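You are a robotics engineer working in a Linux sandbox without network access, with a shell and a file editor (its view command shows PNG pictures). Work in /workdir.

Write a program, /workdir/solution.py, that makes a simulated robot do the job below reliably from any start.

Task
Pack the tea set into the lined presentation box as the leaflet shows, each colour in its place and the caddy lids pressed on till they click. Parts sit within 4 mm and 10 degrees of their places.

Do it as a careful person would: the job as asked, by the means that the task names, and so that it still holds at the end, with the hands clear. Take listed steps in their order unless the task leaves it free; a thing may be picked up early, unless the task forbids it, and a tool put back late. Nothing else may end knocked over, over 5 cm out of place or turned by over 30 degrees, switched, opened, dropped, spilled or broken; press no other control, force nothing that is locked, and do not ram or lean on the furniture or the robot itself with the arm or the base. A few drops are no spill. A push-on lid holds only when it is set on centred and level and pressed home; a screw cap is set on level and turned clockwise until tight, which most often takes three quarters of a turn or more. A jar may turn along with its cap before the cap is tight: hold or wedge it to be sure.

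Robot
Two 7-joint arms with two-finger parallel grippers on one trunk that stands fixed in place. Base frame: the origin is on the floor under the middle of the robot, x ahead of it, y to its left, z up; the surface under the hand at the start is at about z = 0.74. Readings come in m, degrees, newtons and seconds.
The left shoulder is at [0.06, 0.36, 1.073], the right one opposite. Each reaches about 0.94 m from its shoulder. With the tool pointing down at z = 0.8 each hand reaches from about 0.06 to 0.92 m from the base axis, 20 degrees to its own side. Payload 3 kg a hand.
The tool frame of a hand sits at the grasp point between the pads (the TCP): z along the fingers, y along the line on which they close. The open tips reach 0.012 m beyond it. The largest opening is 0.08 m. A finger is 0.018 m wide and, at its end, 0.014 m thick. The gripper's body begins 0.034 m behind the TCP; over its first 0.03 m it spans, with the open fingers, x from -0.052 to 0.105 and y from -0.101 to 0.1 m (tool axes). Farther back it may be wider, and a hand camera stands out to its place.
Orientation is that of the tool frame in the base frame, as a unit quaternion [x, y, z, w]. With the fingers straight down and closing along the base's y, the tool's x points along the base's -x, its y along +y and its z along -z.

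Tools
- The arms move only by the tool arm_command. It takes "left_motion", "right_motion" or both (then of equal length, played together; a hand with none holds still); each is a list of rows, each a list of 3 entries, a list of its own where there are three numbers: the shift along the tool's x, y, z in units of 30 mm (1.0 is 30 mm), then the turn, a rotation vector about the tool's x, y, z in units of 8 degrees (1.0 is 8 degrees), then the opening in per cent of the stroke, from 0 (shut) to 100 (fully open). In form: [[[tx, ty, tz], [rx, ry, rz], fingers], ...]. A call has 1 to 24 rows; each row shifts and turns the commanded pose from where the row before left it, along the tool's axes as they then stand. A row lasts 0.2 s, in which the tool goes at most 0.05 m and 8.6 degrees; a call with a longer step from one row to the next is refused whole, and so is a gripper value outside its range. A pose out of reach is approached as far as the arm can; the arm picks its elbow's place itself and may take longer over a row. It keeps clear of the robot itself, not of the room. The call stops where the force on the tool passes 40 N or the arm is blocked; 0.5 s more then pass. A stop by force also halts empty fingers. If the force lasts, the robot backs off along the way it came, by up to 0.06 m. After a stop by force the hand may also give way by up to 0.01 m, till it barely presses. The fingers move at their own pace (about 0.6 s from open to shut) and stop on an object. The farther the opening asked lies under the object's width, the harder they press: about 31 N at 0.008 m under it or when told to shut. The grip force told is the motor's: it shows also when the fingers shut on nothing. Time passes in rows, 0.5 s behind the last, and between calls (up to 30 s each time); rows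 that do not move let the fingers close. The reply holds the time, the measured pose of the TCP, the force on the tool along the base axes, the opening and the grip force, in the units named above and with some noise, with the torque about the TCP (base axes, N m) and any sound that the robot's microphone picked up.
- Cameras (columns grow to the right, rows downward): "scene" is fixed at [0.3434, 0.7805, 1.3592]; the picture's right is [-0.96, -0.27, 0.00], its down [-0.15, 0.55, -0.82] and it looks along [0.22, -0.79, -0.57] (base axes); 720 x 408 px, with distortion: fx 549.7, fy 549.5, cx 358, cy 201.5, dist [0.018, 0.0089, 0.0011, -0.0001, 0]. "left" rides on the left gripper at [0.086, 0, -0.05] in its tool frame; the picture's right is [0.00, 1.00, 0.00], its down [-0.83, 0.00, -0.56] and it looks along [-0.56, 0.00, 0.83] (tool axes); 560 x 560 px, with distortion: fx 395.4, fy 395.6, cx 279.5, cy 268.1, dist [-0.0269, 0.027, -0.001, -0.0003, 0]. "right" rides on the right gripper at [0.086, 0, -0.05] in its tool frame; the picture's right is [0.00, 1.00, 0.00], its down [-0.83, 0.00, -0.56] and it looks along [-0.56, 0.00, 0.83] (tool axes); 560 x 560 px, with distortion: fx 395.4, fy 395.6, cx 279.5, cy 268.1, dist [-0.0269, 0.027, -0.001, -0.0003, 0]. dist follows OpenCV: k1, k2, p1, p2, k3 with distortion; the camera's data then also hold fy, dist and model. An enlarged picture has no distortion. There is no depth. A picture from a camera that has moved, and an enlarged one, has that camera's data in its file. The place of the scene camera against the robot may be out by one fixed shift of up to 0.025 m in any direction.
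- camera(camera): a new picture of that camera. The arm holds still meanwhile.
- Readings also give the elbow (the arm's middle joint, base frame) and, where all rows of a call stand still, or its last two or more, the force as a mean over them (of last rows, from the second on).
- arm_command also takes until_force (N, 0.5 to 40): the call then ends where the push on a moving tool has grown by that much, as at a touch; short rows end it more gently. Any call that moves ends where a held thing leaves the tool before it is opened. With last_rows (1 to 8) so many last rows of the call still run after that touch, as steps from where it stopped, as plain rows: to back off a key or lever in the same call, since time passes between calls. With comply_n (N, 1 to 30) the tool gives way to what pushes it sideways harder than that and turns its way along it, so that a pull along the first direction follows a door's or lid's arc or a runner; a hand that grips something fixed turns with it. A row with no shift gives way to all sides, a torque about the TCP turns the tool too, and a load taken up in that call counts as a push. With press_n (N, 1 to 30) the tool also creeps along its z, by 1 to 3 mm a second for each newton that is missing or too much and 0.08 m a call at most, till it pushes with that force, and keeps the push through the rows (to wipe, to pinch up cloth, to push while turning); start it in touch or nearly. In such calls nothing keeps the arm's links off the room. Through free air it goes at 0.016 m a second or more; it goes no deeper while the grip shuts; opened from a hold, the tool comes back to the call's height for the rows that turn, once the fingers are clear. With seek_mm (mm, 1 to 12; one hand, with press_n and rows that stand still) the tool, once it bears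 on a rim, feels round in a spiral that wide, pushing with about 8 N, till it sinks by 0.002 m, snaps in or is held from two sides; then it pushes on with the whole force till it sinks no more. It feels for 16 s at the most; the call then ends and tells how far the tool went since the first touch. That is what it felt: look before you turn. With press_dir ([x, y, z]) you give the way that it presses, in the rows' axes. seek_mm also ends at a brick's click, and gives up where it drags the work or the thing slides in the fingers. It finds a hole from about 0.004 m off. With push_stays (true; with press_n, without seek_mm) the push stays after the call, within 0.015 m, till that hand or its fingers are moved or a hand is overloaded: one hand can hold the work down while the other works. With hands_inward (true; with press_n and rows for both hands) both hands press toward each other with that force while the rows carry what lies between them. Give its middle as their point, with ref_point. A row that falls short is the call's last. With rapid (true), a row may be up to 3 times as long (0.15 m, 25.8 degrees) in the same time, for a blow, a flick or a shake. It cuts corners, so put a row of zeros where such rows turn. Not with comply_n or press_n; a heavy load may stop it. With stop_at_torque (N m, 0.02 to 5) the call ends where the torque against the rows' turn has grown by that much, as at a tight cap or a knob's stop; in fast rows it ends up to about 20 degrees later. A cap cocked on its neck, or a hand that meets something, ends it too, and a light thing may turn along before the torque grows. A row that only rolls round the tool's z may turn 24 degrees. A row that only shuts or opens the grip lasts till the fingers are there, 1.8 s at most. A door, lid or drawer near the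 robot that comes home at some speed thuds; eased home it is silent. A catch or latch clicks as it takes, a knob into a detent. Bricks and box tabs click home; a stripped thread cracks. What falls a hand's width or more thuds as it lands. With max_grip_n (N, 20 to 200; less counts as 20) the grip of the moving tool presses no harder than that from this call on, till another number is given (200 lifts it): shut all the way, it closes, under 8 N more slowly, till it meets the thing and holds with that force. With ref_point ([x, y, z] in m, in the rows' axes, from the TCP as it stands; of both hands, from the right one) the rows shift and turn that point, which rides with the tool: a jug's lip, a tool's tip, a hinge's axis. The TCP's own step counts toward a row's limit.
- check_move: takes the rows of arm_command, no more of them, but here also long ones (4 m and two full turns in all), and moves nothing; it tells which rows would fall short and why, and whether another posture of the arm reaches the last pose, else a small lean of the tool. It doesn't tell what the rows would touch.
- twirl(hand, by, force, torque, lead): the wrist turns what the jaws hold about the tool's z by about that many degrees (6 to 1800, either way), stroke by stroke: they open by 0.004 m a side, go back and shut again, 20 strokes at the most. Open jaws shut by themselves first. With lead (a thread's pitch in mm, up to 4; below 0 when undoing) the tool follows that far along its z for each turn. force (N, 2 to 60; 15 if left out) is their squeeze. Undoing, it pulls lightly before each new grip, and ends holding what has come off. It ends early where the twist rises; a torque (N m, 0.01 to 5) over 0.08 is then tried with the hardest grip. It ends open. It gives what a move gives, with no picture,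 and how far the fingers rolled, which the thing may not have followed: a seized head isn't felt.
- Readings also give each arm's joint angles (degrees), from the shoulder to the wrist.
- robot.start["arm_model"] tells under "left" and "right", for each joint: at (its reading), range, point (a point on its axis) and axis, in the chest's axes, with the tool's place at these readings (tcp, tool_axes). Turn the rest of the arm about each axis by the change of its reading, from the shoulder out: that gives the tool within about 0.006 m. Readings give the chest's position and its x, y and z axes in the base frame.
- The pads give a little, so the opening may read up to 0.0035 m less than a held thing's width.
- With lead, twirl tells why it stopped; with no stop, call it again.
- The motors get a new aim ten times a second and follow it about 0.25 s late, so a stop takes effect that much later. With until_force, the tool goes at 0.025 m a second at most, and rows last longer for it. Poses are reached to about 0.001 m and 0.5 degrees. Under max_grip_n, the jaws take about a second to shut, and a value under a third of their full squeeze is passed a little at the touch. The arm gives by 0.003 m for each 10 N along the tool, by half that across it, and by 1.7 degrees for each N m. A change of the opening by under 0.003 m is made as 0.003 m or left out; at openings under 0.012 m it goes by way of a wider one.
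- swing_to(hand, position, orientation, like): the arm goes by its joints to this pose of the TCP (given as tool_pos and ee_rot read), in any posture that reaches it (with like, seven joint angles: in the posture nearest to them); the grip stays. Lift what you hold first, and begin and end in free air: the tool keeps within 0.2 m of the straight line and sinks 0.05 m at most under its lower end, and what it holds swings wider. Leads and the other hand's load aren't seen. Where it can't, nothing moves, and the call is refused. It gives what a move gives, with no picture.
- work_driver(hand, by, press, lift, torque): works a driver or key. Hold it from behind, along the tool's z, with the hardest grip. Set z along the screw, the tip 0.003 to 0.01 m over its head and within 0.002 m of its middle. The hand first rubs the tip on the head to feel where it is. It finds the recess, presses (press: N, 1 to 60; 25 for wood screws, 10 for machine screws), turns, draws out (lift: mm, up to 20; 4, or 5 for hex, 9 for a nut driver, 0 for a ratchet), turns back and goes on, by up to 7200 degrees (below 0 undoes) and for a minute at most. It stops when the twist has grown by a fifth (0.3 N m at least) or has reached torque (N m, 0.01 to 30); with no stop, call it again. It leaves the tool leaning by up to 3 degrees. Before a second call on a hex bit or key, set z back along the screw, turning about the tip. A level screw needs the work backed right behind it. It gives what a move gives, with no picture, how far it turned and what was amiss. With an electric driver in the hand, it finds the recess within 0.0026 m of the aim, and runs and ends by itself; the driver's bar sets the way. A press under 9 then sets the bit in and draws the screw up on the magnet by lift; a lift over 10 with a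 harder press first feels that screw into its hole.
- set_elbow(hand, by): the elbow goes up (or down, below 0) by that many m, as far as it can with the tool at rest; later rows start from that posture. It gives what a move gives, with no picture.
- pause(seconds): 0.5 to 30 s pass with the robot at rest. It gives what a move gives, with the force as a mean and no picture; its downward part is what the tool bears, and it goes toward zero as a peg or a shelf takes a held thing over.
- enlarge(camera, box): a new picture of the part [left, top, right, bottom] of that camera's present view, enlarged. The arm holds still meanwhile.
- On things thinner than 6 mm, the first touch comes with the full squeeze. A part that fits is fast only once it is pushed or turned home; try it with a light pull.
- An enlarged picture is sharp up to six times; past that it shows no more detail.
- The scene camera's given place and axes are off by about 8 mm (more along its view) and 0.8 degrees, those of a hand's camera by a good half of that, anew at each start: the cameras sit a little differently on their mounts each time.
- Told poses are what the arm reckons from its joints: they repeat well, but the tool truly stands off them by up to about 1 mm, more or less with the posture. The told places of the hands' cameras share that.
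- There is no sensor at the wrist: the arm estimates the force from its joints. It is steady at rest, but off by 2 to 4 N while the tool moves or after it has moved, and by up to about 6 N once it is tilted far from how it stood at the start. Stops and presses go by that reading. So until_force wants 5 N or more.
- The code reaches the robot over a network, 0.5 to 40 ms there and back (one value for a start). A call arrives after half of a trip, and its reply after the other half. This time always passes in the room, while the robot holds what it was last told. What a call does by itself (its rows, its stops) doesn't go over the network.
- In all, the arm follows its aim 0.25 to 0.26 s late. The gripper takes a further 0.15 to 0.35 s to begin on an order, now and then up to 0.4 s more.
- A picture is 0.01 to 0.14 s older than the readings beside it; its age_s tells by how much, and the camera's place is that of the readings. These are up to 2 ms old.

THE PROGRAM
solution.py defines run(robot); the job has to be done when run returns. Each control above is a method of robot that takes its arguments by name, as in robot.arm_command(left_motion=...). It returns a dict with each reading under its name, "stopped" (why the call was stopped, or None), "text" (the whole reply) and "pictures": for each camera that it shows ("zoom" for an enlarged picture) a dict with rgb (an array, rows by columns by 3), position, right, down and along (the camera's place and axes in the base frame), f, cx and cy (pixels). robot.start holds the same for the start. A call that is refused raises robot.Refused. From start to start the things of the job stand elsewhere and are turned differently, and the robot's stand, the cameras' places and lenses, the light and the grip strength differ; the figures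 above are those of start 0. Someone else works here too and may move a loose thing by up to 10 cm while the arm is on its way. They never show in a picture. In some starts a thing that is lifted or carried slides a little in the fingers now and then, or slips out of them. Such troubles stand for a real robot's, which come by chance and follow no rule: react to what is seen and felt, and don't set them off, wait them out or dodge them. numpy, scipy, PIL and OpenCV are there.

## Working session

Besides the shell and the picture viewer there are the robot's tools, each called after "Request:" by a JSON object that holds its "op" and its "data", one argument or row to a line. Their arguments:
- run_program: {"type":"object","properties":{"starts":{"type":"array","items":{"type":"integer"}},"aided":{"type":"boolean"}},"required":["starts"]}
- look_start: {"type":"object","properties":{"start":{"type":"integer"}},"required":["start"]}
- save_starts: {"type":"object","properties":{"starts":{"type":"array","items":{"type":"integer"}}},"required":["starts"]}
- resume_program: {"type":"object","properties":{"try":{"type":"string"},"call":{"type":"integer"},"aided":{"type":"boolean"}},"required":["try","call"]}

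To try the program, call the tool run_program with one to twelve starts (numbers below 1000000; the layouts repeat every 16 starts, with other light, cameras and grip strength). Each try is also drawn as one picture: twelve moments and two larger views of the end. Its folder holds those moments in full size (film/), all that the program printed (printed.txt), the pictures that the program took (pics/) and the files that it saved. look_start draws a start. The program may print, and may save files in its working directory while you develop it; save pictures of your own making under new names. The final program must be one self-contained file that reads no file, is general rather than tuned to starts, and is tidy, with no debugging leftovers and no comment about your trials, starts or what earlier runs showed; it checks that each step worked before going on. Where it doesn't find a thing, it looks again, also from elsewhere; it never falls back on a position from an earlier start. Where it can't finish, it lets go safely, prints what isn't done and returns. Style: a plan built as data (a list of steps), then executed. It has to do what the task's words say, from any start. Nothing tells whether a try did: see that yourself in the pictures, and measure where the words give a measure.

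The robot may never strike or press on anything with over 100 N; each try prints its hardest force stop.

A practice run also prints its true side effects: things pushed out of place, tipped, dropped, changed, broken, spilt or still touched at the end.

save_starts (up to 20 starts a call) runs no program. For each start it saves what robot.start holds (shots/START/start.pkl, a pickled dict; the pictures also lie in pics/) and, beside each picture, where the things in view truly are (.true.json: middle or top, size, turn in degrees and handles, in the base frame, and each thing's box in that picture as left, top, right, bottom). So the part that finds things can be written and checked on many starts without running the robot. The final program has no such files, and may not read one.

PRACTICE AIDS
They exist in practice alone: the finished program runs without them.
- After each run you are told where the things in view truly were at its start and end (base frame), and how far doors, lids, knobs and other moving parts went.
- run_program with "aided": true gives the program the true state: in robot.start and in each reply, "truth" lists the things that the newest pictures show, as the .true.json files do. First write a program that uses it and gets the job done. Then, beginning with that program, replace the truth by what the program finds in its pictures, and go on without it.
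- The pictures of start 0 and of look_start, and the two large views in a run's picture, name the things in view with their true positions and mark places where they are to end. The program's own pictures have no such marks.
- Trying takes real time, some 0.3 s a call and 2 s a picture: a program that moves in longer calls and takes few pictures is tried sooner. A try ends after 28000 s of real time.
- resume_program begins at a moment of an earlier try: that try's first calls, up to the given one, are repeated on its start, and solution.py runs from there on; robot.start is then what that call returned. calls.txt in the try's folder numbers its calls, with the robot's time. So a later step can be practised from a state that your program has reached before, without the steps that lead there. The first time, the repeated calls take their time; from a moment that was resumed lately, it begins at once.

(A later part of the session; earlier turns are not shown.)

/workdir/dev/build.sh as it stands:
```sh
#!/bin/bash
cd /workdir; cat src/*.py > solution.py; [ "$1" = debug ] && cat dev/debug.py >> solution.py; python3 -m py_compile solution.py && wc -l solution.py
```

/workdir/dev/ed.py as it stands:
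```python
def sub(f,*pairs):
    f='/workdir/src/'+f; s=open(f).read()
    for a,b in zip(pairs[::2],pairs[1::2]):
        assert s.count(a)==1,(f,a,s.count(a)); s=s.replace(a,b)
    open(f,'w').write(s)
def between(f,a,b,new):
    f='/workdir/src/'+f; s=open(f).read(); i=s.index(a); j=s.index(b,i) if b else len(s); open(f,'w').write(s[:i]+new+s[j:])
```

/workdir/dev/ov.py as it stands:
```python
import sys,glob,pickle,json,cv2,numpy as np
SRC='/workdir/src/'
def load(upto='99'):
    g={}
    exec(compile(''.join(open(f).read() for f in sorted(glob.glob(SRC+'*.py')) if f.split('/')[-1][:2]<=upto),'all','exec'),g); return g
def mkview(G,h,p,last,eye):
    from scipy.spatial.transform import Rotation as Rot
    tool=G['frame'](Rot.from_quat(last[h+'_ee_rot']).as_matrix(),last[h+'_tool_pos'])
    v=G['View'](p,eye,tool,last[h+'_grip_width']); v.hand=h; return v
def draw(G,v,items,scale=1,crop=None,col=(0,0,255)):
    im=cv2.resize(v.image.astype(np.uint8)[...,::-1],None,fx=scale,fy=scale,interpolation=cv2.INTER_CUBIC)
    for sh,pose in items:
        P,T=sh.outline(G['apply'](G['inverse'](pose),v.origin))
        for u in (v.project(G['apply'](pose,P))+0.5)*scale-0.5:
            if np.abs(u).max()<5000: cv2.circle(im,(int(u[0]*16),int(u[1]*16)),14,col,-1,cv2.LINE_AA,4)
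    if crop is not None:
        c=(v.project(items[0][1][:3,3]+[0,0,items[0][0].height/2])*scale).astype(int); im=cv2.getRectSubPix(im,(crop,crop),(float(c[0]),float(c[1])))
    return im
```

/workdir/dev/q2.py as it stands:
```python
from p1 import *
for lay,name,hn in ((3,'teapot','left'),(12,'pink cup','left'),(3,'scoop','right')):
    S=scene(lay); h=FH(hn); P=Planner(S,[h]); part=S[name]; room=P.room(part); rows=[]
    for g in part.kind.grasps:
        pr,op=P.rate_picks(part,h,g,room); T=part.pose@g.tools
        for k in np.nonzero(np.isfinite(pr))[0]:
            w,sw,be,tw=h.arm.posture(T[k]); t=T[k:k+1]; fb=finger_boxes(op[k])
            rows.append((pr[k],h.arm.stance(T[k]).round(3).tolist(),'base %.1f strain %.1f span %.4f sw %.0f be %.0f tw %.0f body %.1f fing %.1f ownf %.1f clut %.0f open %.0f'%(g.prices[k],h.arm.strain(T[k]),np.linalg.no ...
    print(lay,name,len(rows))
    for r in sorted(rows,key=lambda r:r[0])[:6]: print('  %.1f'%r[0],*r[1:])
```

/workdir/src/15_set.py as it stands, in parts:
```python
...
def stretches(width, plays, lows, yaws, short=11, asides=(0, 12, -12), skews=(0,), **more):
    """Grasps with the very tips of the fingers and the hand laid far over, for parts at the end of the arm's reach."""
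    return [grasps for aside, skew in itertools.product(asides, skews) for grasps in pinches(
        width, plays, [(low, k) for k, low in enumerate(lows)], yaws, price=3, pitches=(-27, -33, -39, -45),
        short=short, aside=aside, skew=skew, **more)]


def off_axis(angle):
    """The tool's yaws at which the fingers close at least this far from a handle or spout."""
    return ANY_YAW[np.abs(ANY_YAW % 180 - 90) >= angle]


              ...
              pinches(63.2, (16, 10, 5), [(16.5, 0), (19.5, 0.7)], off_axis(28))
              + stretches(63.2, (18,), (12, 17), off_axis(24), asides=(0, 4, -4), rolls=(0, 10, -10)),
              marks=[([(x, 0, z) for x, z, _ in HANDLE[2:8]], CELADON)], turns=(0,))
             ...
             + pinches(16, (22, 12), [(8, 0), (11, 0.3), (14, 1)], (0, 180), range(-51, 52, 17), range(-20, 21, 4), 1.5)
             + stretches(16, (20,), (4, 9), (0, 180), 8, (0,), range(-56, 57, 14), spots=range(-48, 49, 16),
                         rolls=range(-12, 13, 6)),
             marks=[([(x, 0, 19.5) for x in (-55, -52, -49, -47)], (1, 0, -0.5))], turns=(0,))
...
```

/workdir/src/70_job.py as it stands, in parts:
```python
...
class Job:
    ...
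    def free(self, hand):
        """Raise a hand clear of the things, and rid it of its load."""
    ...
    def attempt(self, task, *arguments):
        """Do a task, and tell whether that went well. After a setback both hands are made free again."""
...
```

View /workdir/dev/m3.png

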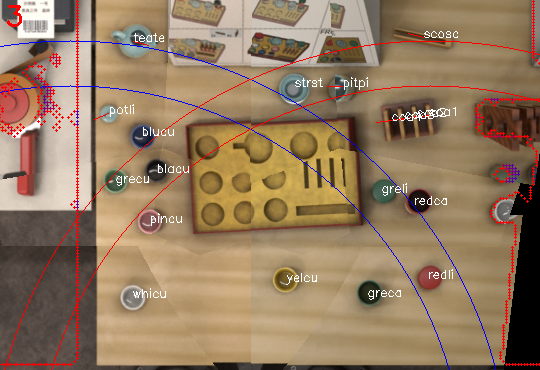

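```bash
cd /workdir/dev && cat > e3.py <<'EOF'
from ed import *
sub('15_set.py','pitches=(-27, -33, -39, -45)','pitches=(-27, -32, -36, -40, -45)',
'stretches(63.2, (18,), (12, 17), off_axis(24), asides=(0, 4, -4), rolls=(0, 10, -10))','stretches(63.2, (18,), (14, 20), off_axis(22), asides=(0, 2, -2), rolls=range(-10, 11, 5))',
'''stretches(16, (20,), (4, 9), (0, 180), 8, (0,), range(-56, 57, 14), spots=range(-48, 49, 16),
                         rolls=range(-12, 13, 6)),''','''stretches(16, (20,), (4, 10.5), (0, 180), 9, (0,), range(-63, 64, 21), spots=range(-48, 49, 12),
                         rolls=range(-12, 13, 6)),''')
EOF
python3 e3.py; export OMP_NUM_THREADS=1 OPENBLAS_NUM_THREADS=1; python3 q2.py | cut -c1-170 | awk 'NR%7<4'; (python3 p1.py 1 0 1 2 3 4 5 6 7 > o1.txt 2>&1 &  python3 p1.py 1 8 9 10 11 12 13 14 15 > o2.txt 2>&1; wait); cat o1.txt o2.txt | grep -v "coaster . . seat"
```

```text
3 teapot 43
  12.4 [0.926, 0.232, 0.772, -174.135, -40.0, 5.0] base 9.2 strain 0.8 span 0.7051 sw 16 be 11 tw -117 body 4.3 fing 4.5 ownf 3.5 clut 9 open 80
  12.6 [0.926, 0.232, 0.766, -174.135, -40.0, 5.0] base 8.3 strain 0.8 span 0.7067 sw 16 be 11 tw -117 body 2.9 fing 4.4 ownf 3.4 clut 9 open 80
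  13.8 [0.926, 0.23, 0.766, -174.135, -40.0, 5.0] base 8.0 strain 0.8 span 0.7073 sw 16 be 11 tw -117 body 2.8 fing 2.6 ownf 4.8 clut 11 open 80
12 pink cup 53
  14.8 [0.906, 0.319, 0.765, -132.0, -21.0, 6.0] base 8.5 strain 1.7 span 0.7159 sw 9 be 45 tw -79 body 6.3 fing 5.8 ownf -3.0 clut -1 open 80
  14.9 [0.906, 0.319, 0.765, -132.0, -24.0, 6.0] base 8.8 strain 1.1 span 0.7127 sw 12 be 41 tw -78 body 3.5 fing 5.5 ownf -3.0 clut 1 open 80
  16.0 [0.909, 0.322, 0.765, -136.0, -24.0, 6.0] base 8.8 strain 1.0 span 0.7120 sw 12 be 39 tw -82 body 3.9 fing 5.5 ownf -3.4 clut -3 open 80
3 scoop 24
  22.2 [0.93, -0.385, 0.764, 195.306, -27.0, 6.0] base 15.2 strain 2.5 span 0.7160 sw -2 be 32 tw -153 body 10.0 fing 5.2 ownf 4.1 clut -0 open 80
  22.5 [0.932, -0.373, 0.765, 195.306, -32.0, 6.0] base 15.8 strain 1.7 span 0.7110 sw -5 be 23 tw -153 body 10.0 fing 5.3 ownf 3.4 clut -2 open 80
  27.6 [0.932, -0.373, 0.759, 195.306, -32.0, -0.0] base 13.5 strain 5.9 span 0.7160 sw -11 be 28 tw -156 body 10.0 fing 5.0 ownf 4.2 clut -10 open 80
layout 0 moves 22 worst 11.8 14s
  strainer    l RELAY 11.8(put 0.9) pick [-180  -27    0] h27 o16 | put [390 -60 -80] o12 d0 z131 0.4s
  red caddy   r RELAY 4.3(put 0.5) pick [0 0 0] h42 o18 | put [405 -60   0] o12 d0 z102 0.6s
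  coaster 2   r seat  5.9(put 1.8) pick [-80   0   0] h50 o16 | put [679 -33  91] o2 d0 z150 2.0s
  coaster 3   r seat  5.7(put 1.8) pick [-80   0   0] h50 o16 | put [679 -58  91] o2 d0 z150 1.4s
  scoop       r RELAY 11.2(put 0.6) pick [-92 -33   0] h26 o14 | put [482 -52  10] o12 d0 z178 1.4s
layout 1 moves 19 worst 10.0 13s
  teapot      l seat  10.0(put 3.0) pick [-177  -14    0] h33 o16 | put [756  73 -42] o6 d0 z148 1.4s
  coaster 2   r seat  6.1(put 1.3) pick [-102    0    0] h50 o16 | put [683 -42  90] o6 d0 z150 1.8s
  coaster 1   r seat  6.2(put 1.6) pick [168 -14   0] h54 o10 | put [683 -17 180] o2 d0 z166 1.6s
  coaster 3   r seat  6.6(put 0.6) pick [ 78 -21   0] h52 o16 | put [683 -67  90] o6 d0 z155 1.7s
  scoop       r seat  7.0(put 2.5) pick [94 14  0] h25 o14 | put [ 613 -100   90] o6 d5 z152 0.5s
layout 2 moves 21 worst 15.7 8s
  strainer    r RELAY 11.6(put 0.8) pick [200 -21   0] h27 o5 | put [450 -45  70] o12 d0 z126 0.5s
  teapot      l RELAY 15.7(put 2.1) pick [-182  -21    0] h31 o16 | put [480 195 -46] o12 d0 z155 1.2s
  scoop       r seat  5.9(put 2.4) pick [-102  -21    0] h25 o14 | put [602   0  90] o6 d5 z164 0.4s
  coaster 2   r seat  5.7(put 1.7) pick [-83   0   0] h50 o16 | put [672 -37  90] o6 d0 z150 0.3s
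  coaster 3   r seat  5.5(put 1.5) pick [97  0  0] h50 o16 | put [672 -62  90] o2 d0 z150 0.3s
  coaster 1   r seat  8.8(put 1.6) pick [7 0 0] h52 o10 | put [672 -12   0] o2 d0 z152 0.3s
layout 3 moves 21 worst 27.3 11s
  teapot      l RELAY 17.1(put 1.3) pick [-174  -40    5] h32 o17 rough | put [426  66 -58] o12 d0 z197 1.0s
  coaster 2   r seat  5.2(put 1.2) pick [-82   0   0] h50 o16 | put [ 666 -135   93] o6 d0 z150 0.8s
  coaster 3   r seat  5.5(put 1.5) pick [98  0  0] h50 o16 | put [ 668 -160   93] o2 d0 z150 0.9s
  coaster 1   r seat  7.5(put 1.6) pick [8 0 0] h52 o10 | put [ 665 -110    3] o2 d0 z152 0.7s
  scoop       r RELAY 27.3(put 0.6) pick [195 -27   6] h24 o64 rough | put [ 585 -360    0] o12 d0 z202 0.4s
layout 4 moves 22 worst 16.1 13s
  strainer    r RELAY 10.0(put 0.8) pick [180 -27   0] h24 o16 | put [450 -60  60] o12 d0 z127 0.4s
  pitcher     l RELAY 6.6(put 1.4) pick [-12  14   0] h41 o18 | put [ 375   15 -230] o12 d0 z134 1.2s
  pot lid     l seat  16.1(put 4.1) pick [-187  -33    0] h30 o16 | put [ 744   78 -180] o12 d0 z147 0.8s
  red caddy   r RELAY 4.1(put 0.3) pick [0 0 0] h42 o18 | put [465 -90   0] o12 d0 z102 0.6s
  coaster 2   r seat  5.6(put 1.2) pick [93  0  0] h50 o16 | put [672 -37  90] o6 d0 z150 1.4s
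  coaster 3   r seat  5.7(put 1.5) pick [93  0  0] h50 o16 | put [672 -62  90] o2 d0 z150 1.2s
  scoop       r seat  9.8(put 4.2) pick [86 21  0] h25 o14 | put [602 -96  90] o6 d5 z164 0.8s
layout 5 moves 19 worst 5.7 6s
  coaster 2   r seat  5.3(put 1.1) pick [85  0  0] h50 o16 | put [622 -86  90] o6 d0 z150 0.3s
  coaster 1   r seat  5.3(put 1.9) pick [175 -14   0] h54 o10 | put [622 -61   0] o2 d0 z166 0.2s
  coaster 3   r seat  5.7(put 1.5) pick [86  0  0] h50 o16 | put [ 622 -111   90] o2 d0 z150 0.1s
layout 6 moves 19 worst 6.0 6s
  green caddy r seat  5.4(put 0.9) pick [180 -27   0] h52 o18 | put [ 377 -100   30] o12 d0 z170 0.3s
  coaster 2   r seat  6.0(put 1.9) pick [68  0  0] h50 o16 | put [433 -37 -10] o2 d0 z150 0.5s
  coaster 3   r seat  5.7(put 1.9) pick [67  0  0] h50 o16 | put [408 -32 -10] o2 d0 z150 0.2s
layout 7 moves 20 worst 16.8 37s
  red lid     r seat  5.1(put 0.5) pick [100   0   0] h19 o18 | put [696  30 100] o12 d0 z189 2.6s
  coaster 2   r seat  5.4(put 1.5) pick [-81   0   0] h50 o16 | put [ 626 -189   90] o6 d0 z150 3.4s
  coaster 3   r seat  5.4(put 1.4) pick [9 0 0] h52 o4 | put [ 626 -214    0] o2 d0 z152 3.2s
  scoop       r RELAY 16.8(put 0.9) pick [ 90   0 -16] h23 o12 rough | put [324  15   0] o12 d0 z128 3.2s
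layout 8 moves 20 worst 20.7 30s
  coaster 1   r seat  5.5(put 0.3) pick [-2  0  0] h52 o4 | put [623 -61   0] o12 d0 z152 2.4s
  coaster 2   r seat  5.4(put 1.2) pick [88  0  0] h50 o16 | put [623 -86  90] o6 d0 z150 2.5s
  coaster 3   r seat  5.8(put 1.8) pick [88  0  0] h50 o16 | put [ 623 -111   90] o2 d0 z150 2.4s
  scoop       r RELAY 20.7(put 0.5) pick [136 -27   0] h25 o62 rough | put [374  -3  70] o12 d0 z171 2.4s
layout 9 moves 19 worst 7.0 5s
  coaster 1   r seat  7.0(put 0.4) pick [172 -14   0] h54 o4 | put [622  37 180] o12 d0 z146 0.2s
  coaster 2   r seat  5.1(put 0.9) pick [82  0  0] h50 o16 | put [622  12  90] o6 d0 z150 0.1s
  coaster 3   r seat  5.5(put 1.5) pick [82  0  0] h50 o16 | put [622 -13  90] o2 d0 z150 0.1s
layout 10 moves 19 worst 8.0 4s
  teapot      l seat  8.0(put 1.0) pick [-29  14   0] h30 o16 | put [694  29 -38] o6 d0 z125 0.5s
  coaster 2   r seat  5.7(put 1.5) pick [91  0  0] h50 o16 | put [622 -86  90] o6 d0 z150 0.2s
  coaster 3   r seat  5.5(put 1.4) pick [91  0  0] h50 o16 | put [ 622 -111   90] o2 d0 z150 0.2s
layout 11 moves 22 worst 10.7 20s
  pitcher     l RELAY 6.5(put 0.7) pick [-203  -27    0] h42 o18 | put [450 -30  -8] o12 d0 z163 1.1s
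  pot lid     l RELAY 5.7(put 0.7) pick [ 9 14  0] h29 o16 | put [ 465  -30 -190] o12 d0 z118 0.9s
  coaster 1   r seat  5.2(put 0.2) pick [2 0 0] h52 o4 | put [ 673 -112    0] o12 d0 z152 2.3s
  coaster 3   r seat  5.5(put 1.5) pick [92  0  0] h50 o16 | put [ 673 -162   90] o2 d0 z150 1.9s
  scoop       r RELAY 10.7(put 0.5) pick [-84 -27   0] h26 o14 | put [ 588 -360    0] o12 d0 z132 1.6s
layout 12 moves 20 worst 18.9 6s
  pink cup    l RELAY 18.9(put 0.5) pick [-132  -21    6] h30 o75 rough | put [745 261 -72] o12 d0 z176 0.4s
  coaster 1   r seat  6.9(put 1.6) pick [166   0   0] h52 o10 | put [622 -61 180] o2 d0 z152 0.2s
  coaster 3   r seat  6.0(put 1.8) pick [76  0  0] h50 o16 | put [ 622 -111   90] o2 d0 z150 0.1s
layout 13 moves 19 worst 5.5 4s
  coaster 3   r seat  5.5(put 1.4) pick [96  0  0] h50 o16 | put [ 622 -112   90] o2 d0 z150 0.3s
layout 14 moves 20 worst 15.3 46s
  white cup   l seat  8.6(put 3.9) pick [-30  21   0] h32 o18 | put [ 612   86 -140] o2 d0 z149 0.4s
  coaster 2   r seat  5.4(put 1.4) pick [-92   0   0] h50 o16 | put [ 623 -129   92] o6 d0 z150 4.4s
  coaster 3   r seat  5.5(put 1.5) pick [88  0  0] h50 o16 | put [ 624 -154   92] o2 d0 z150 4.2s
  coaster 1   r seat  8.8(put 1.6) pick [178   0   0] h52 o10 | put [ 622 -104  182] o2 d0 z152 3.5s
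  scoop       r RELAY 15.3(put 0.8) pick [100   0 -16] h23 o12 rough | put [ 544 -332  -50] o12 d0 z108 3.2s
layout 15 moves 19 worst 9.4 16s
  coaster 1   r seat  5.8(put 0.3) pick [-9  7  0] h53 o4 | put [ 622 -112    0] o12 d0 z160 1.1s
  coaster 2   r seat  5.6(put 1.4) pick [81  0  0] h50 o16 | put [ 622 -137   90] o6 d0 z150 1.2s
  coaster 3   r seat  5.6(put 1.6) pick [82  0  0] h50 o16 | put [ 622 -162   90] o2 d0 z150 1.3s
  scoop       r seat  9.4(put 2.2) pick [186   0   0] h23 o14 | put [ 552 -148   90] o6 d5 z193 0.9s
```

```bash
cd /workdir
dev/build.sh debug
```

```text
1920 solution.py
```

Request:
{"op": "run_program", "data": {
  "starts": [19,28]
}}

```text
start 19: the program ran to its end; ended at 886 s after 434 calls; force stops 3, the hardest at 42 N; side effects: none; picture: runs/014_start19/film.png
truly, at the start (base frame, m): lined presentation box middle [0.669, -0.047, 0.759], turned -87.0 degrees; tasting cup middle [0.424, 0.235, 0.754], turned 58.0 degrees; tasting cup middle [0.457, -0.072, 0.754], turned 173.0 degrees; tasting cup middle [0.574, 0.202, 0.754], turned -26.0 degrees; tasting cup middle [0.655, 0.27, 0.754], turned -70.0 degrees; tasting cup middle [0.748, 0.218, 0.754], turned 89.0 degrees; tasting cup middle [0.674, 0.188, 0.754], turned -155.0 degrees; little teapot middle [0.937, 0.239, 0.765], turned -105.0 degrees; little teapot lid middle [0.791, 0.284, 0.754], turned 109.0 degrees; sharing pitcher middle [0.846, -0.185, 0.764], turned 89.0 degrees; tea strainer middle [0.846, -0.087, 0.75], turned 88.0 degrees; sample caddy middle [0.612, -0.327, 0.765], turned -88.0 degrees; sample caddy middle [0.427, -0.235, 0.765], turned 52.0 degrees; cup coaster middle [0.779, -0.283, 0.772], turned -82.0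 degrees; cup coaster middle [0.783, -0.307, 0.772], turned -82.0 degrees; cup coaster middle [0.786, -0.332, 0.772], turned -82.0 degrees
truly, at the end (base frame, m): lined presentation box middle [0.669, -0.047, 0.759], turned -87.0 degrees; tasting cup middle [0.65, 0.08, 0.764], turned 149.0 degrees; tasting cup middle [0.654, 0.016, 0.764], turned 173.0 degrees; tasting cup middle [0.657, -0.048, 0.764], turned -96.0 degrees; tasting cup middle [0.589, 0.077, 0.764], turned -119.0 degrees; tasting cup middle [0.593, 0.012, 0.764], turned 19.0 degrees; tasting cup middle [0.595, -0.05, 0.764], turned -24.0 degrees; little teapot middle [0.731, -0.008, 0.775], turned -87.0 degrees; little teapot lid middle [0.733, -0.014, 0.804], turned -87.0 degrees; sharing pitcher middle [0.739, -0.105, 0.774], turned -177.0 degrees; tea strainer middle [0.739, -0.104, 0.796], turned -38.0 degrees; sample caddy middle [0.727, 0.088, 0.775], turned -28.0 degrees; sample caddy middle [0.741, -0.175, 0.775], turned 123.0 degrees; cup coaster middle [0.67, -0.184, 0.777], turned -87.0 degrees; cup coaster middle [0.668, -0.159, 0.777], turned 94.0 degrees; cup coaster middle [0.667, -0.135, 0.777], turned 93.0 degrees
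the teapot is not where it was
the red lid is not where it was
the green lid did not go in
the scoop was not gripped
there is no way to take the scoop
the scoop is not where it was
there is no way to take the scoop
the black cup does not sit right
there is no way to take the black cup
Not packed: scoop

start 28: the program ran to its end; ended at 1385 s after 747 calls; force stops 2, the hardest at 42 N; side effects: none; picture: runs/014_start28/film.png
truly, at the start (base frame, m): lined presentation box middle [0.63, 0.0, 0.759], turned -90.0 degrees; tasting cup middle [0.502, 0.267, 0.754], turned -40.0 degrees; tasting cup middle [0.459, 0.074, 0.754], turned -174.0 degrees; tasting cup middle [0.944, 0.287, 0.754], turned 158.0 degrees; tasting cup middle [0.588, 0.321, 0.754], turned 36.0 degrees; tasting cup middle [0.584, 0.231, 0.754], turned -118.0 degrees; tasting cup middle [0.672, 0.235, 0.754], turned 77.0 degrees; little teapot middle [0.794, 0.202, 0.765], turned -93.0 degrees; little teapot lid middle [0.812, 0.119, 0.754], turned -175.0 degrees; sharing pitcher middle [0.785, -0.147, 0.764], turned 100.0 degrees; tea strainer middle [0.796, -0.004, 0.75], turned 80.0 degrees; sample caddy middle [0.42, -0.01, 0.765], turned 52.0 degrees; sample caddy middle [0.411, -0.317, 0.765], turned -62.0 degrees; cup coaster middle [0.656, -0.267, 0.772], turned -104.0 degrees; cup coaster middle [0.65, -0.291, 0.772], turned -104.0 degrees; cup coaster middle [0.644, -0.316, 0.772], turned -104.0 degrees
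truly, at the end (base frame, m): lined presentation box middle [0.63, 0.0, 0.759], turned -90.0 degrees; tasting cup middle [0.619, 0.129, 0.764], turned 50.0 degrees; tasting cup middle [0.619, 0.065, 0.764], turned 176.0 degrees; tasting cup middle [0.619, 0.0, 0.764], turned -109.0 degrees; tasting cup middle [0.557, 0.128, 0.764], turned -74.0 degrees; tasting cup middle [0.557, 0.064, 0.764], turned -128.0 degrees; tasting cup middle [0.556, 0.001, 0.764], turned 57.0 degrees; little teapot middle [0.695, 0.034, 0.775], turned -90.0 degrees; little teapot lid middle [0.694, 0.028, 0.804], turned -91.0 degrees; sharing pitcher middle [0.694, -0.062, 0.774], turned 180.0 degrees; tea strainer middle [0.695, -0.062, 0.796], turned 82.0 degrees; sample caddy middle [0.695, 0.132, 0.775], turned 71.0 degrees; sample caddy middle [0.52, -0.247, 0.765], turned 38.0 degrees; cup coaster middle [0.622, -0.137, 0.777], turned -90.0 degrees; cup coaster middle [0.623, -0.111, 0.777], turned -90.0 degrees; cup coaster middle [0.623, -0.086, 0.777], turned -90.0 degrees
the red lid did not go in
the green lid did not go in
the green lid is not where it was
the green lid is not where it was
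the green lid was not found
the green lid was not found
the green caddy does not sit right
the green caddy is not where it was
the green caddy is not where it was
the green caddy is not where it was
the green caddy is not where it was
the green caddy is not where it was
the green caddy is not where it was
Not packed: green caddy, green lid
```

```bash
cd /workdir/runs; grep -n "TROUBLE\|TEXT\|REFUSED\|CHOOSE\|EARLY\|STOCK\|END" 014_start19/log.txt | cut -c1-230
```

```text
15:  27   38.1 STOCK 20s table 0.74 lost [] box [0.6686, -0.0465, 0.74]
16:  27   38.1 == CHOOSE pitcher right direct price 2.2 [0.846, -0.184, 0.781] [37.0, 7.0, 0.0] open 68.0  0.1s
36:  40   85.5 == CHOOSE teapot left RELAY price 19.5 [0.925, 0.232, 0.772] [-173.0, -40.0, 5.0] open 80.0 rough 0.5s
41:  44   98.2 !! TROUBLE the teapot is not where it was
46:  46  100.4 STOCK 0s table 0.74 lost [] box [0.669, -0.0467, 0.7403]
47:  46  100.4 == CHOOSE teapot left direct price 2.2 [0.856, 0.217, 0.77] [-164.0, -7.0, 0.0] open 79.2  0.0s
67:  59  122.7 == CHOOSE strainer right direct price 4.3 [0.846, -0.087, 0.767] [200.0, -21.0, -0.0] open 74.0  0.1s
86:  73  156.6 STOCK 1s table 0.74 lost ['strainer'] box [0.6688, -0.0467, 0.74]
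100:  81  169.0 == CHOOSE pot lid left direct price 1.4 [0.791, 0.284, 0.768] [41.0, -0.0, 0.0] open 26.5  0.0s
121:  96  199.6 == CHOOSE red caddy right direct price 1.7 [0.611, -0.327, 0.783] [0.0, 7.0, 0.0] open 64.0  0.0s
140: 110  228.6 == CHOOSE green caddy right direct price 1.7 [0.427, -0.235, 0.783] [60.0, -7.0, 0.0] open 64.0  0.1s
159: 124  253.5 == CHOOSE red lid right direct price 1.4 [0.462, -0.354, 0.76] [150.0, 7.0, -0.0] open 64.2  0.0s
162: 126  256.6 !! TROUBLE the red lid is not where it was
170: 133  270.3 STOCK 0s table 0.74 lost [] box [0.6689, -0.0462, 0.7394]
171: 133  270.3 == CHOOSE red lid right direct price 1.2 [0.461, -0.354, 0.76] [170.0, 7.0, 0.0] open 64.2  0.0s
186: 145  295.2    TEXT heard: snap
192: 149  300.9 == CHOOSE green lid right direct price 0.8 [0.635, -0.263, 0.759] [70.0, -0.0, 0.0] open 64.2  0.0s
210: 161  324.3    TEXT stopped in row 13 (right hand): the force on the tool passed its limit at 40 N (the readings are from after the stop); the commanded pose is now the measured one
223: 168  337.2    TEXT stopped in row 15 (right hand): the force on the tool passed its limit at 42 N (the readings are from after the stop); the commanded pose is now the measured one
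236: 175  349.9    TEXT stopped in row 13 (right hand): the force on the tool passed its limit at 41 N (the readings are from after the stop); the commanded pose is now the measured one
240: 176  351.4 !! TROUBLE the green lid did not go in
249: 182  361.5 == CHOOSE green lid right direct price 0.0 [0.63, -0.33, 0.759] [70.0, -0.0, 0.0] open 64.2  0.0s
264: 193  380.3    TEXT heard: snap
270: 197  385.5 == CHOOSE green cup left direct price 2.9 [0.655, 0.27, 0.768] [10.0, -0.0, 0.0] open 66.0  0.2s
291: 211  413.1 == CHOOSE white cup left direct price 2.1 [0.424, 0.235, 0.769] [-40.0, -7.0, -0.0] open 66.0  0.1s
309: 224  437.6 == CHOOSE yellow cup left direct price 1.3 [0.456, -0.071, 0.77] [40.0, -0.0, 0.0] open 66.0  0.1s
329: 237  459.0 == CHOOSE blue cup left direct price 1.7 [0.749, 0.218, 0.768] [40.0, -0.0, 0.0] open 66.0  0.1s
349: 250  482.8 == CHOOSE pink cup left direct price 1.2 [0.574, 0.202, 0.77] [-30.0, -0.0, 0.0] open 66.0  0.1s
367: 263  505.4 == CHOOSE black cup left direct price 1.7 [0.675, 0.188, 0.768] [-100.0, -0.0, 0.0] open 66.0  0.1s
393: 278  532.8 == CHOOSE coaster 1 right direct price 6.5 [0.789, -0.356, 0.795] [-82.0, -0.0, 0.0] open 70.0  0.4s
415: 294  565.8 == CHOOSE coaster 2 right direct price 5.7 [0.786, -0.331, 0.796] [98.0, -7.0, 0.0] open 70.0  0.5s
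435: 308  593.2 == CHOOSE coaster 3 right direct price 5.9 [0.782, -0.307, 0.795] [-82.0, -0.0, 0.0] open 70.0  0.6s
453: 322  620.1 == CHOOSE coaster 4 right direct price 2.3 [0.778, -0.282, 0.797] [8.0, -0.0, 0.0] open 17.0  0.6s
473: 335  643.0 == CHOOSE scoop right RELAY price 24.9 [0.932, -0.372, 0.764] [195.0, -27.0, 6.0] open 80.0 rough 0.5s
481: 342  659.5 !! TROUBLE the scoop was not gripped
485: 345  663.9 STOCK 0s table 0.74 lost [] box [0.6689, -0.0465, 0.74]
487: 345  663.9 STOCK 1s table 0.74 lost ['scoop'] box [0.6689, -0.0465, 0.74]
503: 373  708.1 STOCK 8s table 0.74 lost [] box [0.669, -0.0467, 0.7402]
504: 373  708.1 == CHOOSE scoop left RELAY price 20.9 [0.765, 0.031, 0.784] [-87.0, 7.0, -4.0] open 28.0 rough 2.9s
508: 377  728.9 !! TROUBLE the scoop is not where it was
514: 386  747.4 STOCK 1s table 0.74 lost [] box [0.6687, -0.0467, 0.7401]
519: 392  765.1 STOCK 7s table 0.74 lost [] box [0.6688, -0.0466, 0.7401]
536: 399  784.6 !! TROUBLE the black cup does not sit right
546: 406  829.5 STOCK 1s table 0.74 lost [] box [0.6687, -0.0465, 0.7399]
547: 406  829.5 == CHOOSE black cup right direct price 2.8 [0.594, -0.052, 0.778] [150.0, -0.0, 0.0] open 53.0  0.4s
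572: 425  864.9 STOCK 0s table 0.74 lost [] box [0.6688, -0.0467, 0.74]
593: 434  885.5 END real 739 cpu 106
```

View /workdir/runs/014_start19/film.png

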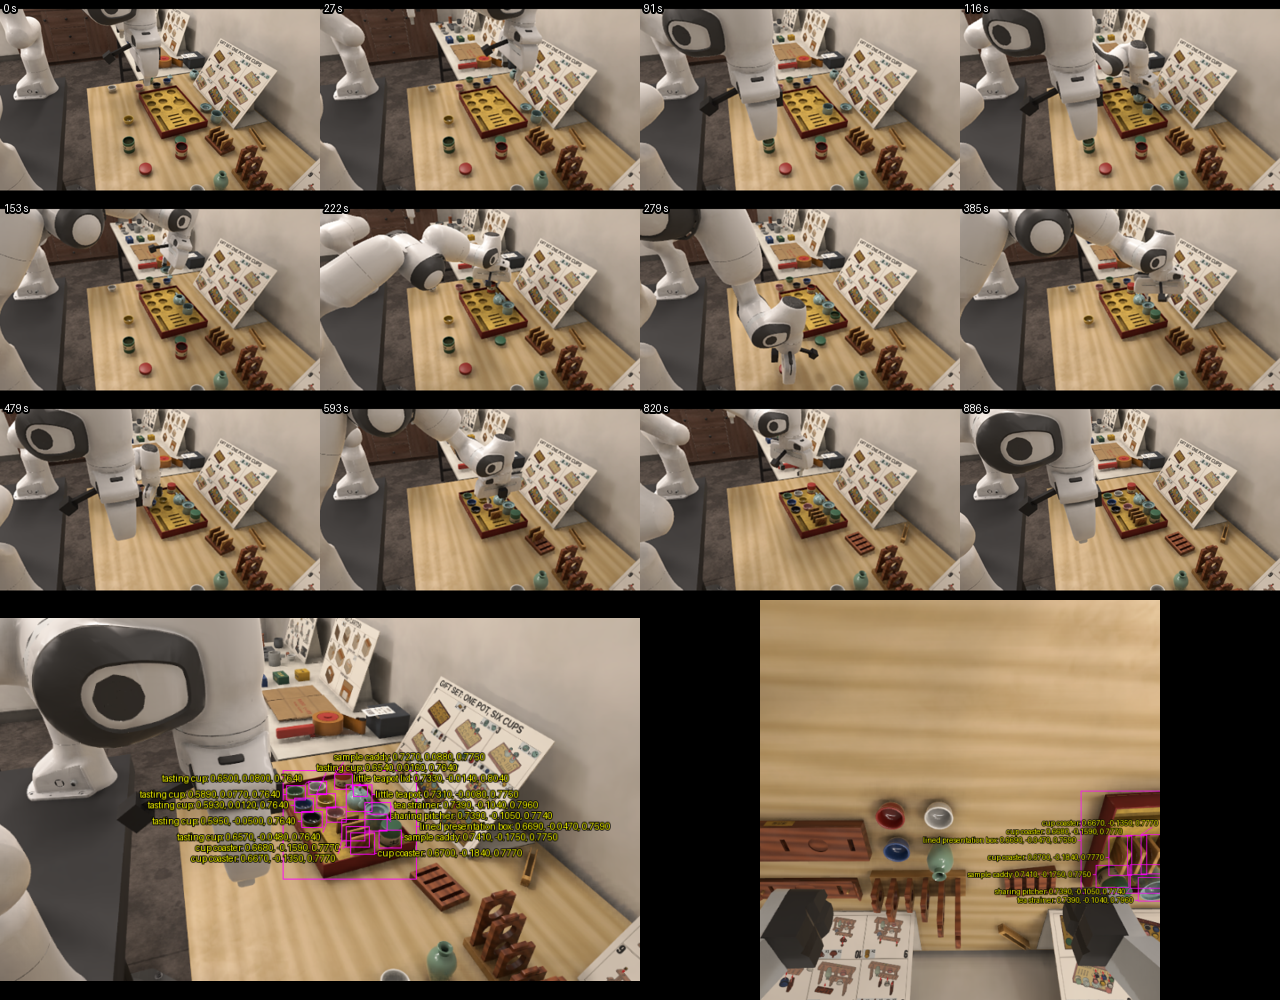

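```bash
cd /workdir/runs; sed -n '17,46p;76,92p;159,162p;180,214p' 014_start19/log.txt | cut -c1-175
```

```text
  28   63.9     r move n22  z 110.0 err [-0.8, -0.1, -0.5] 0.4deg w 67.9 F [-1.9, -0.1, 1.7] q [7.0, 62.0, 9.0, 56.0, -6.0, 56.0, -22.0]
  29   63.9       fit PITCHER pic [29] score 0.90 seen 1.00 d[0.1, -0.2, 0.0] r[0.0, 0.0, -0.1]
  29   63.9   final pitcher right direct price 1.4 [0.846, -0.184, 0.781] [36.0, 7.0, 0.0] open 68.0  0.1s
  30   66.5     r feel n10  z 67.2 err [0.5, 0.5, 0.7] 0.4deg w 67.9 F [-1.5, -1.9, 0.8] q 
  31   69.0     r feel n10  z 40.7 err [0.4, -0.0, 0.2] 0.3deg w 67.9 F [0.5, -0.2, 0.6] q 
  32   70.8     r move n1  z 40.2 err [-0.1, 0.0, -0.5] 0.0deg w 49.0 F [0.1, -0.3, 0.5] q 
  33   72.4     r move n5  z 69.7 err [0.7, 0.1, -0.5] 0.0deg w 49.0 F [-1.8, -0.7, -1.6] q 
  33   72.4   seat price 1.1 open 56.0 drop 0.0
  34   76.9     r move n20  z 92.3 err [-0.9, -0.6, -0.2] 0.4deg w 49.0 F [-1.5, -0.5, -0.2] q [-2.0, 53.0, 28.0, 80.0, -20.0, 55.0, -103.0]
  35   76.9       fit PITCHER pic [35] score 0.69 seen 0.75 held d[-0.2, -0.3, -0.8] r[-0.0, -0.7, -0.0]
  35   76.9       fit PITCHER pic [35] score 0.69 seen 0.75 held d[-0.2, -0.3, -0.8] r[-0.0, -0.7, -0.1]
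  35   76.9       fit PITCHER pic [35] score 0.72 seen 0.75 held d[0.8, -0.4, -1.3] r[-0.0, -0.5, -0.1]
  35   76.9       fit BOX pic [35] score 0.98 seen 0.25 d[0.3, 0.4, 0.3] r[0.0, 0.0, 0.1]
  35   76.9   seat price 0.4 open 56.0 drop 0.0
  36   78.8     r feel n6  z 70.3 err [0.8, -0.6, 0.3] 0.3deg w 49.0 F [-0.5, -0.4, 0.0] q 
  37   82.0     r feel n12 STOP z 50.8 err [0.3, 1.1, 3.3] 0.5deg w 49.0 F [-0.6, -1.6, 1.9] q 
  38   83.4     r move n1  z 50.6 err [-0.4, -0.3, -0.2] 0.0deg w 56.1 F [-0.4, -0.9, -0.5] q 
  39   85.5     r move n8  z 120.1 err [-0.2, -0.1, -0.5] 0.0deg w 56.1 F [-1.2, 1.3, -0.8] q 
  40   85.5       fit PITCHER pic [40] score 0.97 seen 1.00 d[-0.3, -0.9, -0.7] r[0.0, 0.0, 1.3]
  40   85.5 == CHOOSE teapot left RELAY price 19.5 [0.925, 0.232, 0.772] [-173.0, -40.0, 5.0] open 80.0 rough 0.5s
  41   90.8     r move n21  z 339.7 err [1.8, -1.9, -0.3] 0.3deg w 56.1 F [-1.1, -1.4, 0.5] q [-34.0, -39.0, 13.0, 153.0, 9.0, 66.0, -28.0]
  43   98.2     l move n30  z 101.9 err [-0.1, 0.8, -0.5] 0.3deg w 80.0 F [0.2, -0.3, 0.5] q [-7.0, 71.0, 24.0, 57.0, -59.0, 21.0, -130.0]
  44   98.2       fit TEAPOT pic [44] score 0.16 seen 1.00 d[-1.3, -2.8, 0.0] r[0.0, 0.0, -2.5]
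  44   98.2       fit TEAPOT pic [44] score 0.16 seen 1.00 d[-3.0, -1.6, 0.0] r[0.0, 0.0, 2.2]
  44   98.2 !! TROUBLE the teapot is not where it was
  45  100.4     l move n8  z 243.4 err [-0.1, -0.1, 0.3] 0.1deg w 80.0 F [0.2, 0.1, 0.4] q 
  46  100.4       fit BOX pic [46] score 0.96 seen 0.03 d[0.2, 0.4, -0.1] r[0.0, 0.0, -0.2]
  46  100.4       fit POT_LID pic [46] score 0.94 seen 1.00 d[-0.1, 1.0, 0.0] r[0.0, 0.0, -1.2]
  46  100.4       fit CUP pic [46] score 0.81 seen 1.00 d[1.1, -0.2, 0.0] r[0.0, 0.0, 0.0]
  46  100.4 STOCK 0s table 0.74 lost [] box [0.669, -0.0467, 0.7403]
  67  144.4   seat price 0.7 open 70.0 drop 0.0
  68  149.2     r move n21  z 112.5 err [-0.3, 0.3, 0.3] 0.5deg w 56.4 F [-0.1, -0.7, 1.4] q [14.0, 51.0, 17.0, 74.0, -37.0, 67.0, -57.0]
  69  149.2       fit STRAINER pic [69] score 0.86 seen 0.85 held d[1.1, -0.1, -0.3] r[-0.0, -0.3, 0.0]
  69  149.2       fit PITCHER pic [69] score 0.00 seen 0.00 d[0.0, 0.0, 0.0] r[0.0, 0.0, 0.0]
  69  149.2       fit PITCHER pic [69] score 0.00 seen 0.00 d[0.0, 0.0, 0.0] r[0.0, 0.0, 0.0]
  70  153.4     r move n18  z 243.8 err [0.2, -0.5, 0.5] 0.1deg w 56.4 F [-0.8, -1.1, -0.7] q [14.0, 38.0, 16.0, 76.0, -0.0, 85.0, 28.0]
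  72  156.6     r move n13  z 243.2 err [-0.2, -0.6, -0.1] 0.2deg w 56.4 F [-1.7, 0.0, 0.5] q [14.0, 37.0, 21.0, 79.0, -25.0, 82.0, -35.0]
  73  156.6       fit BOX pic [71, 73] score 0.98 seen 1.09 d[-0.0, -0.3, 0.0] r[0.0, 0.0, -0.1]
  73  156.6       fit STRAINER pic [71, 73] score 0.15 seen 0.90 d[2.0, 1.1, 0.0] r[0.0, 0.0, 0.0]
  73  156.6       fit CUP pic [71, 73] score 0.70 seen 0.74 d[-0.3, -0.2, 0.0] r[0.0, 0.0, 0.0]
  73  156.6 STOCK 1s table 0.74 lost ['strainer'] box [0.6688, -0.0467, 0.74]
  73  156.6   seat price 0.5 open 70.0 drop 0.0
  73  156.6   seat price 0.5 open 70.0 drop 0.0
  74  159.7     r move n8  z 110.9 err [0.1, 0.7, -0.4] 0.5deg w 56.4 F [-2.7, -1.6, 0.3] q 
  75  159.7       fit STRAINER pic [75] score 0.90 seen 0.86 held d[-0.3, 0.2, 0.1] r[-0.0, -0.1, 0.0]
  75  159.7       fit PITCHER pic [75] score 0.95 seen 0.29 d[-0.8, 0.3, 0.6] r[0.0, 0.0, 0.5]
  75  159.7       fit PITCHER pic [75] score 0.84 seen 0.32 d[-0.1, 0.0, -0.1] r[0.0, 0.0, -0.0]
 124  253.5 == CHOOSE red lid right direct price 1.4 [0.462, -0.354, 0.76] [150.0, 7.0, -0.0] open 64.2  0.0s
 125  256.6     r move n10  z 90.1 err [-0.6, -0.6, 0.1] 0.2deg w 64.2 F [-0.7, 0.9, 1.1] q [-48.0, 11.0, 45.0, 152.0, -10.0, 27.0, -144.0]
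 126  256.6       fit CADDY_LID pic [126] score 0.92 seen 1.00 d[-0.4, 0.6, 0.0] r[0.0, 0.0, 0.0]
 126  256.6 !! TROUBLE the red lid is not where it was
 141  288.4     r move n25  z 107.3 err [-0.7, 0.1, -0.9] 0.3deg w 44.6 F [-2.5, -0.2, 0.6] q [34.0, 60.0, -0.0, 60.0, 1.0, 54.0, -7.0]
 142  288.4       fit CADDY_LID pic [142] score 0.85 seen 0.64 held d[0.7, 0.1, -1.4] r[-0.0, -0.3, 0.0]
 142  288.4       fit CADDY pic [142] score 0.94 seen 0.67 d[-0.5, 0.4, 0.6] r[0.0, 0.0, 0.0]
 142  288.4   seat price 0.1 open 58.2 drop 0.0
 143  290.2     r feel n6  z 85.3 err [0.4, 0.1, -0.1] 0.2deg w 44.6 F [-1.2, -1.3, 1.0] q 
 144  292.3     r feel n8  z 74.3 err [0.6, 0.7, 3.4] 0.4deg w 44.6 F [-0.1, -1.7, 6.6] q 
 145  295.2    TEXT heard: snap
 145  295.2     r feel n12  z 73.0 err [0.7, 0.6, 9.7] 0.4deg w 44.6 F [-3.5, -4.4, 19.7] q 
 146  297.5     r move n1  z 73.2 err [-0.2, -0.1, 0.2] 0.0deg w 58.6 F [-0.7, 0.0, 1.9] q 
 147  299.6     r move n8  z 130.9 err [-0.7, -1.4, -12.3] 0.4deg w 58.6 F [0.0, -0.7, 1.5] q 
 148  300.9     r move n4  z 143.0 err [0.1, 0.5, -0.2] 0.0deg w 58.6 F [-1.0, -0.7, 0.0] q 
 149  300.9       fit CADDY_LID pic [149] score 0.70 seen 1.00 d[-0.4, -0.1, 0.5] r[0.0, 0.0, 0.0]
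 149  300.9 == CHOOSE green lid right direct price 0.8 [0.635, -0.263, 0.759] [70.0, -0.0, 0.0] open 64.2  0.0s
 150  303.7     r move n11  z 90.6 err [-0.3, -0.5, 1.6] 0.4deg w 64.5 F [-1.2, -0.1, 0.7] q [6.0, 27.0, 3.0, 120.0, -3.0, 33.0, -58.0]
 151  303.7       fit CADDY_LID pic [151] score 0.78 seen 1.00 d[0.0, 0.1, 0.0] r[0.0, 0.0, 0.0]
 151  303.7   final green lid right direct price 0.0 [0.635, -0.263, 0.759] [70.0, -0.0, 0.0] open 64.2  0.1s
 152  306.3     r feel n10  z 45.2 err [0.5, 0.4, 0.2] 0.3deg w 64.5 F [-1.7, 0.6, 0.7] q 
 153  308.8     r feel n10  z 17.9 err [-0.4, -0.4, -1.1] 0.4deg w 64.5 F [-1.1, 0.0, 0.7] q 
 154  310.7     r move n1  z 17.9 err [-0.1, 0.0, 0.0] 0.0deg w 44.6 F [-1.3, 0.1, 0.7] q 
 155  312.2     r move n5  z 48.4 err [0.2, 0.3, 0.5] 0.0deg w 44.6 F [-1.6, -0.4, -0.8] q 
 155  312.2   seat price 0.5 open 58.2 drop 0.0
 156  314.5     r move n9  z 107.3 err [-0.1, -0.7, 0.1] 0.3deg w 44.6 F [-2.0, -1.0, 1.0] q [12.0, 43.0, 4.0, 89.0, -3.0, 48.0, -53.0]
 157  314.5       fit CADDY_LID pic [157] score 0.83 seen 0.63 held d[-1.6, 0.3, -1.3] r[0.0, -1.2, 0.0]
 157  314.5       fit CADDY_LID pic [157] score 0.84 seen 0.61 held d[0.4, -0.1, -3.1] r[0.0, 0.9, -0.0]
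 157  314.5       fit CADDY_LID pic [157] score 0.84 seen 0.61 held d[0.4, -0.1, -3.1] r[-0.0, 1.0, 0.0]
 157  314.5       fit CADDY pic [157] score 0.91 seen 0.64 d[-0.8, 0.2, 0.8] r[0.0, 0.0, 0.0]
 157  314.5   seat price 0.0 open 58.2 drop 0.0
 158  316.3     r feel n6  z 85.2 err [0.3, -0.1, 0.4] 0.4deg w 44.6 F [-1.2, -0.1, 2.7] q 
 159  318.4     r feel n8  z 72.8 err [0.0, 0.5, 2.5] 0.2deg w 44.6 F [-2.3, 0.5, 7.6] q 
 160  321.3     r feel n12  z 72.2 err [1.5, 0.5, 10.4] 0.3deg w 44.6 F [-8.2, 0.3, 23.2] q 
 161  324.3    TEXT stopped in row 13 (right hand): the force on the tool passed its limit at 40 N (the readings are from after the stop); the commanded pose is now the measur
 161  324.3     r feel n16 STOP z 73.2 err [1.4, 0.8, 16.0] 0.3deg w 44.6 F [-3.4, 1.6, 6.6] q 
 162  325.8     r move n5  z 104.3 err [-0.6, -0.6, -2.5] 0.2deg w 44.6 F [-0.1, -0.6, 0.0] q 
 162  325.8   seat price 0.0 open 58.2 drop 0.0
 163  326.9     r move n3  z 106.5 err [0.7, 0.0, -0.3] 0.1deg w 44.6 F [-1.4, 0.0, -0.2] q 
```

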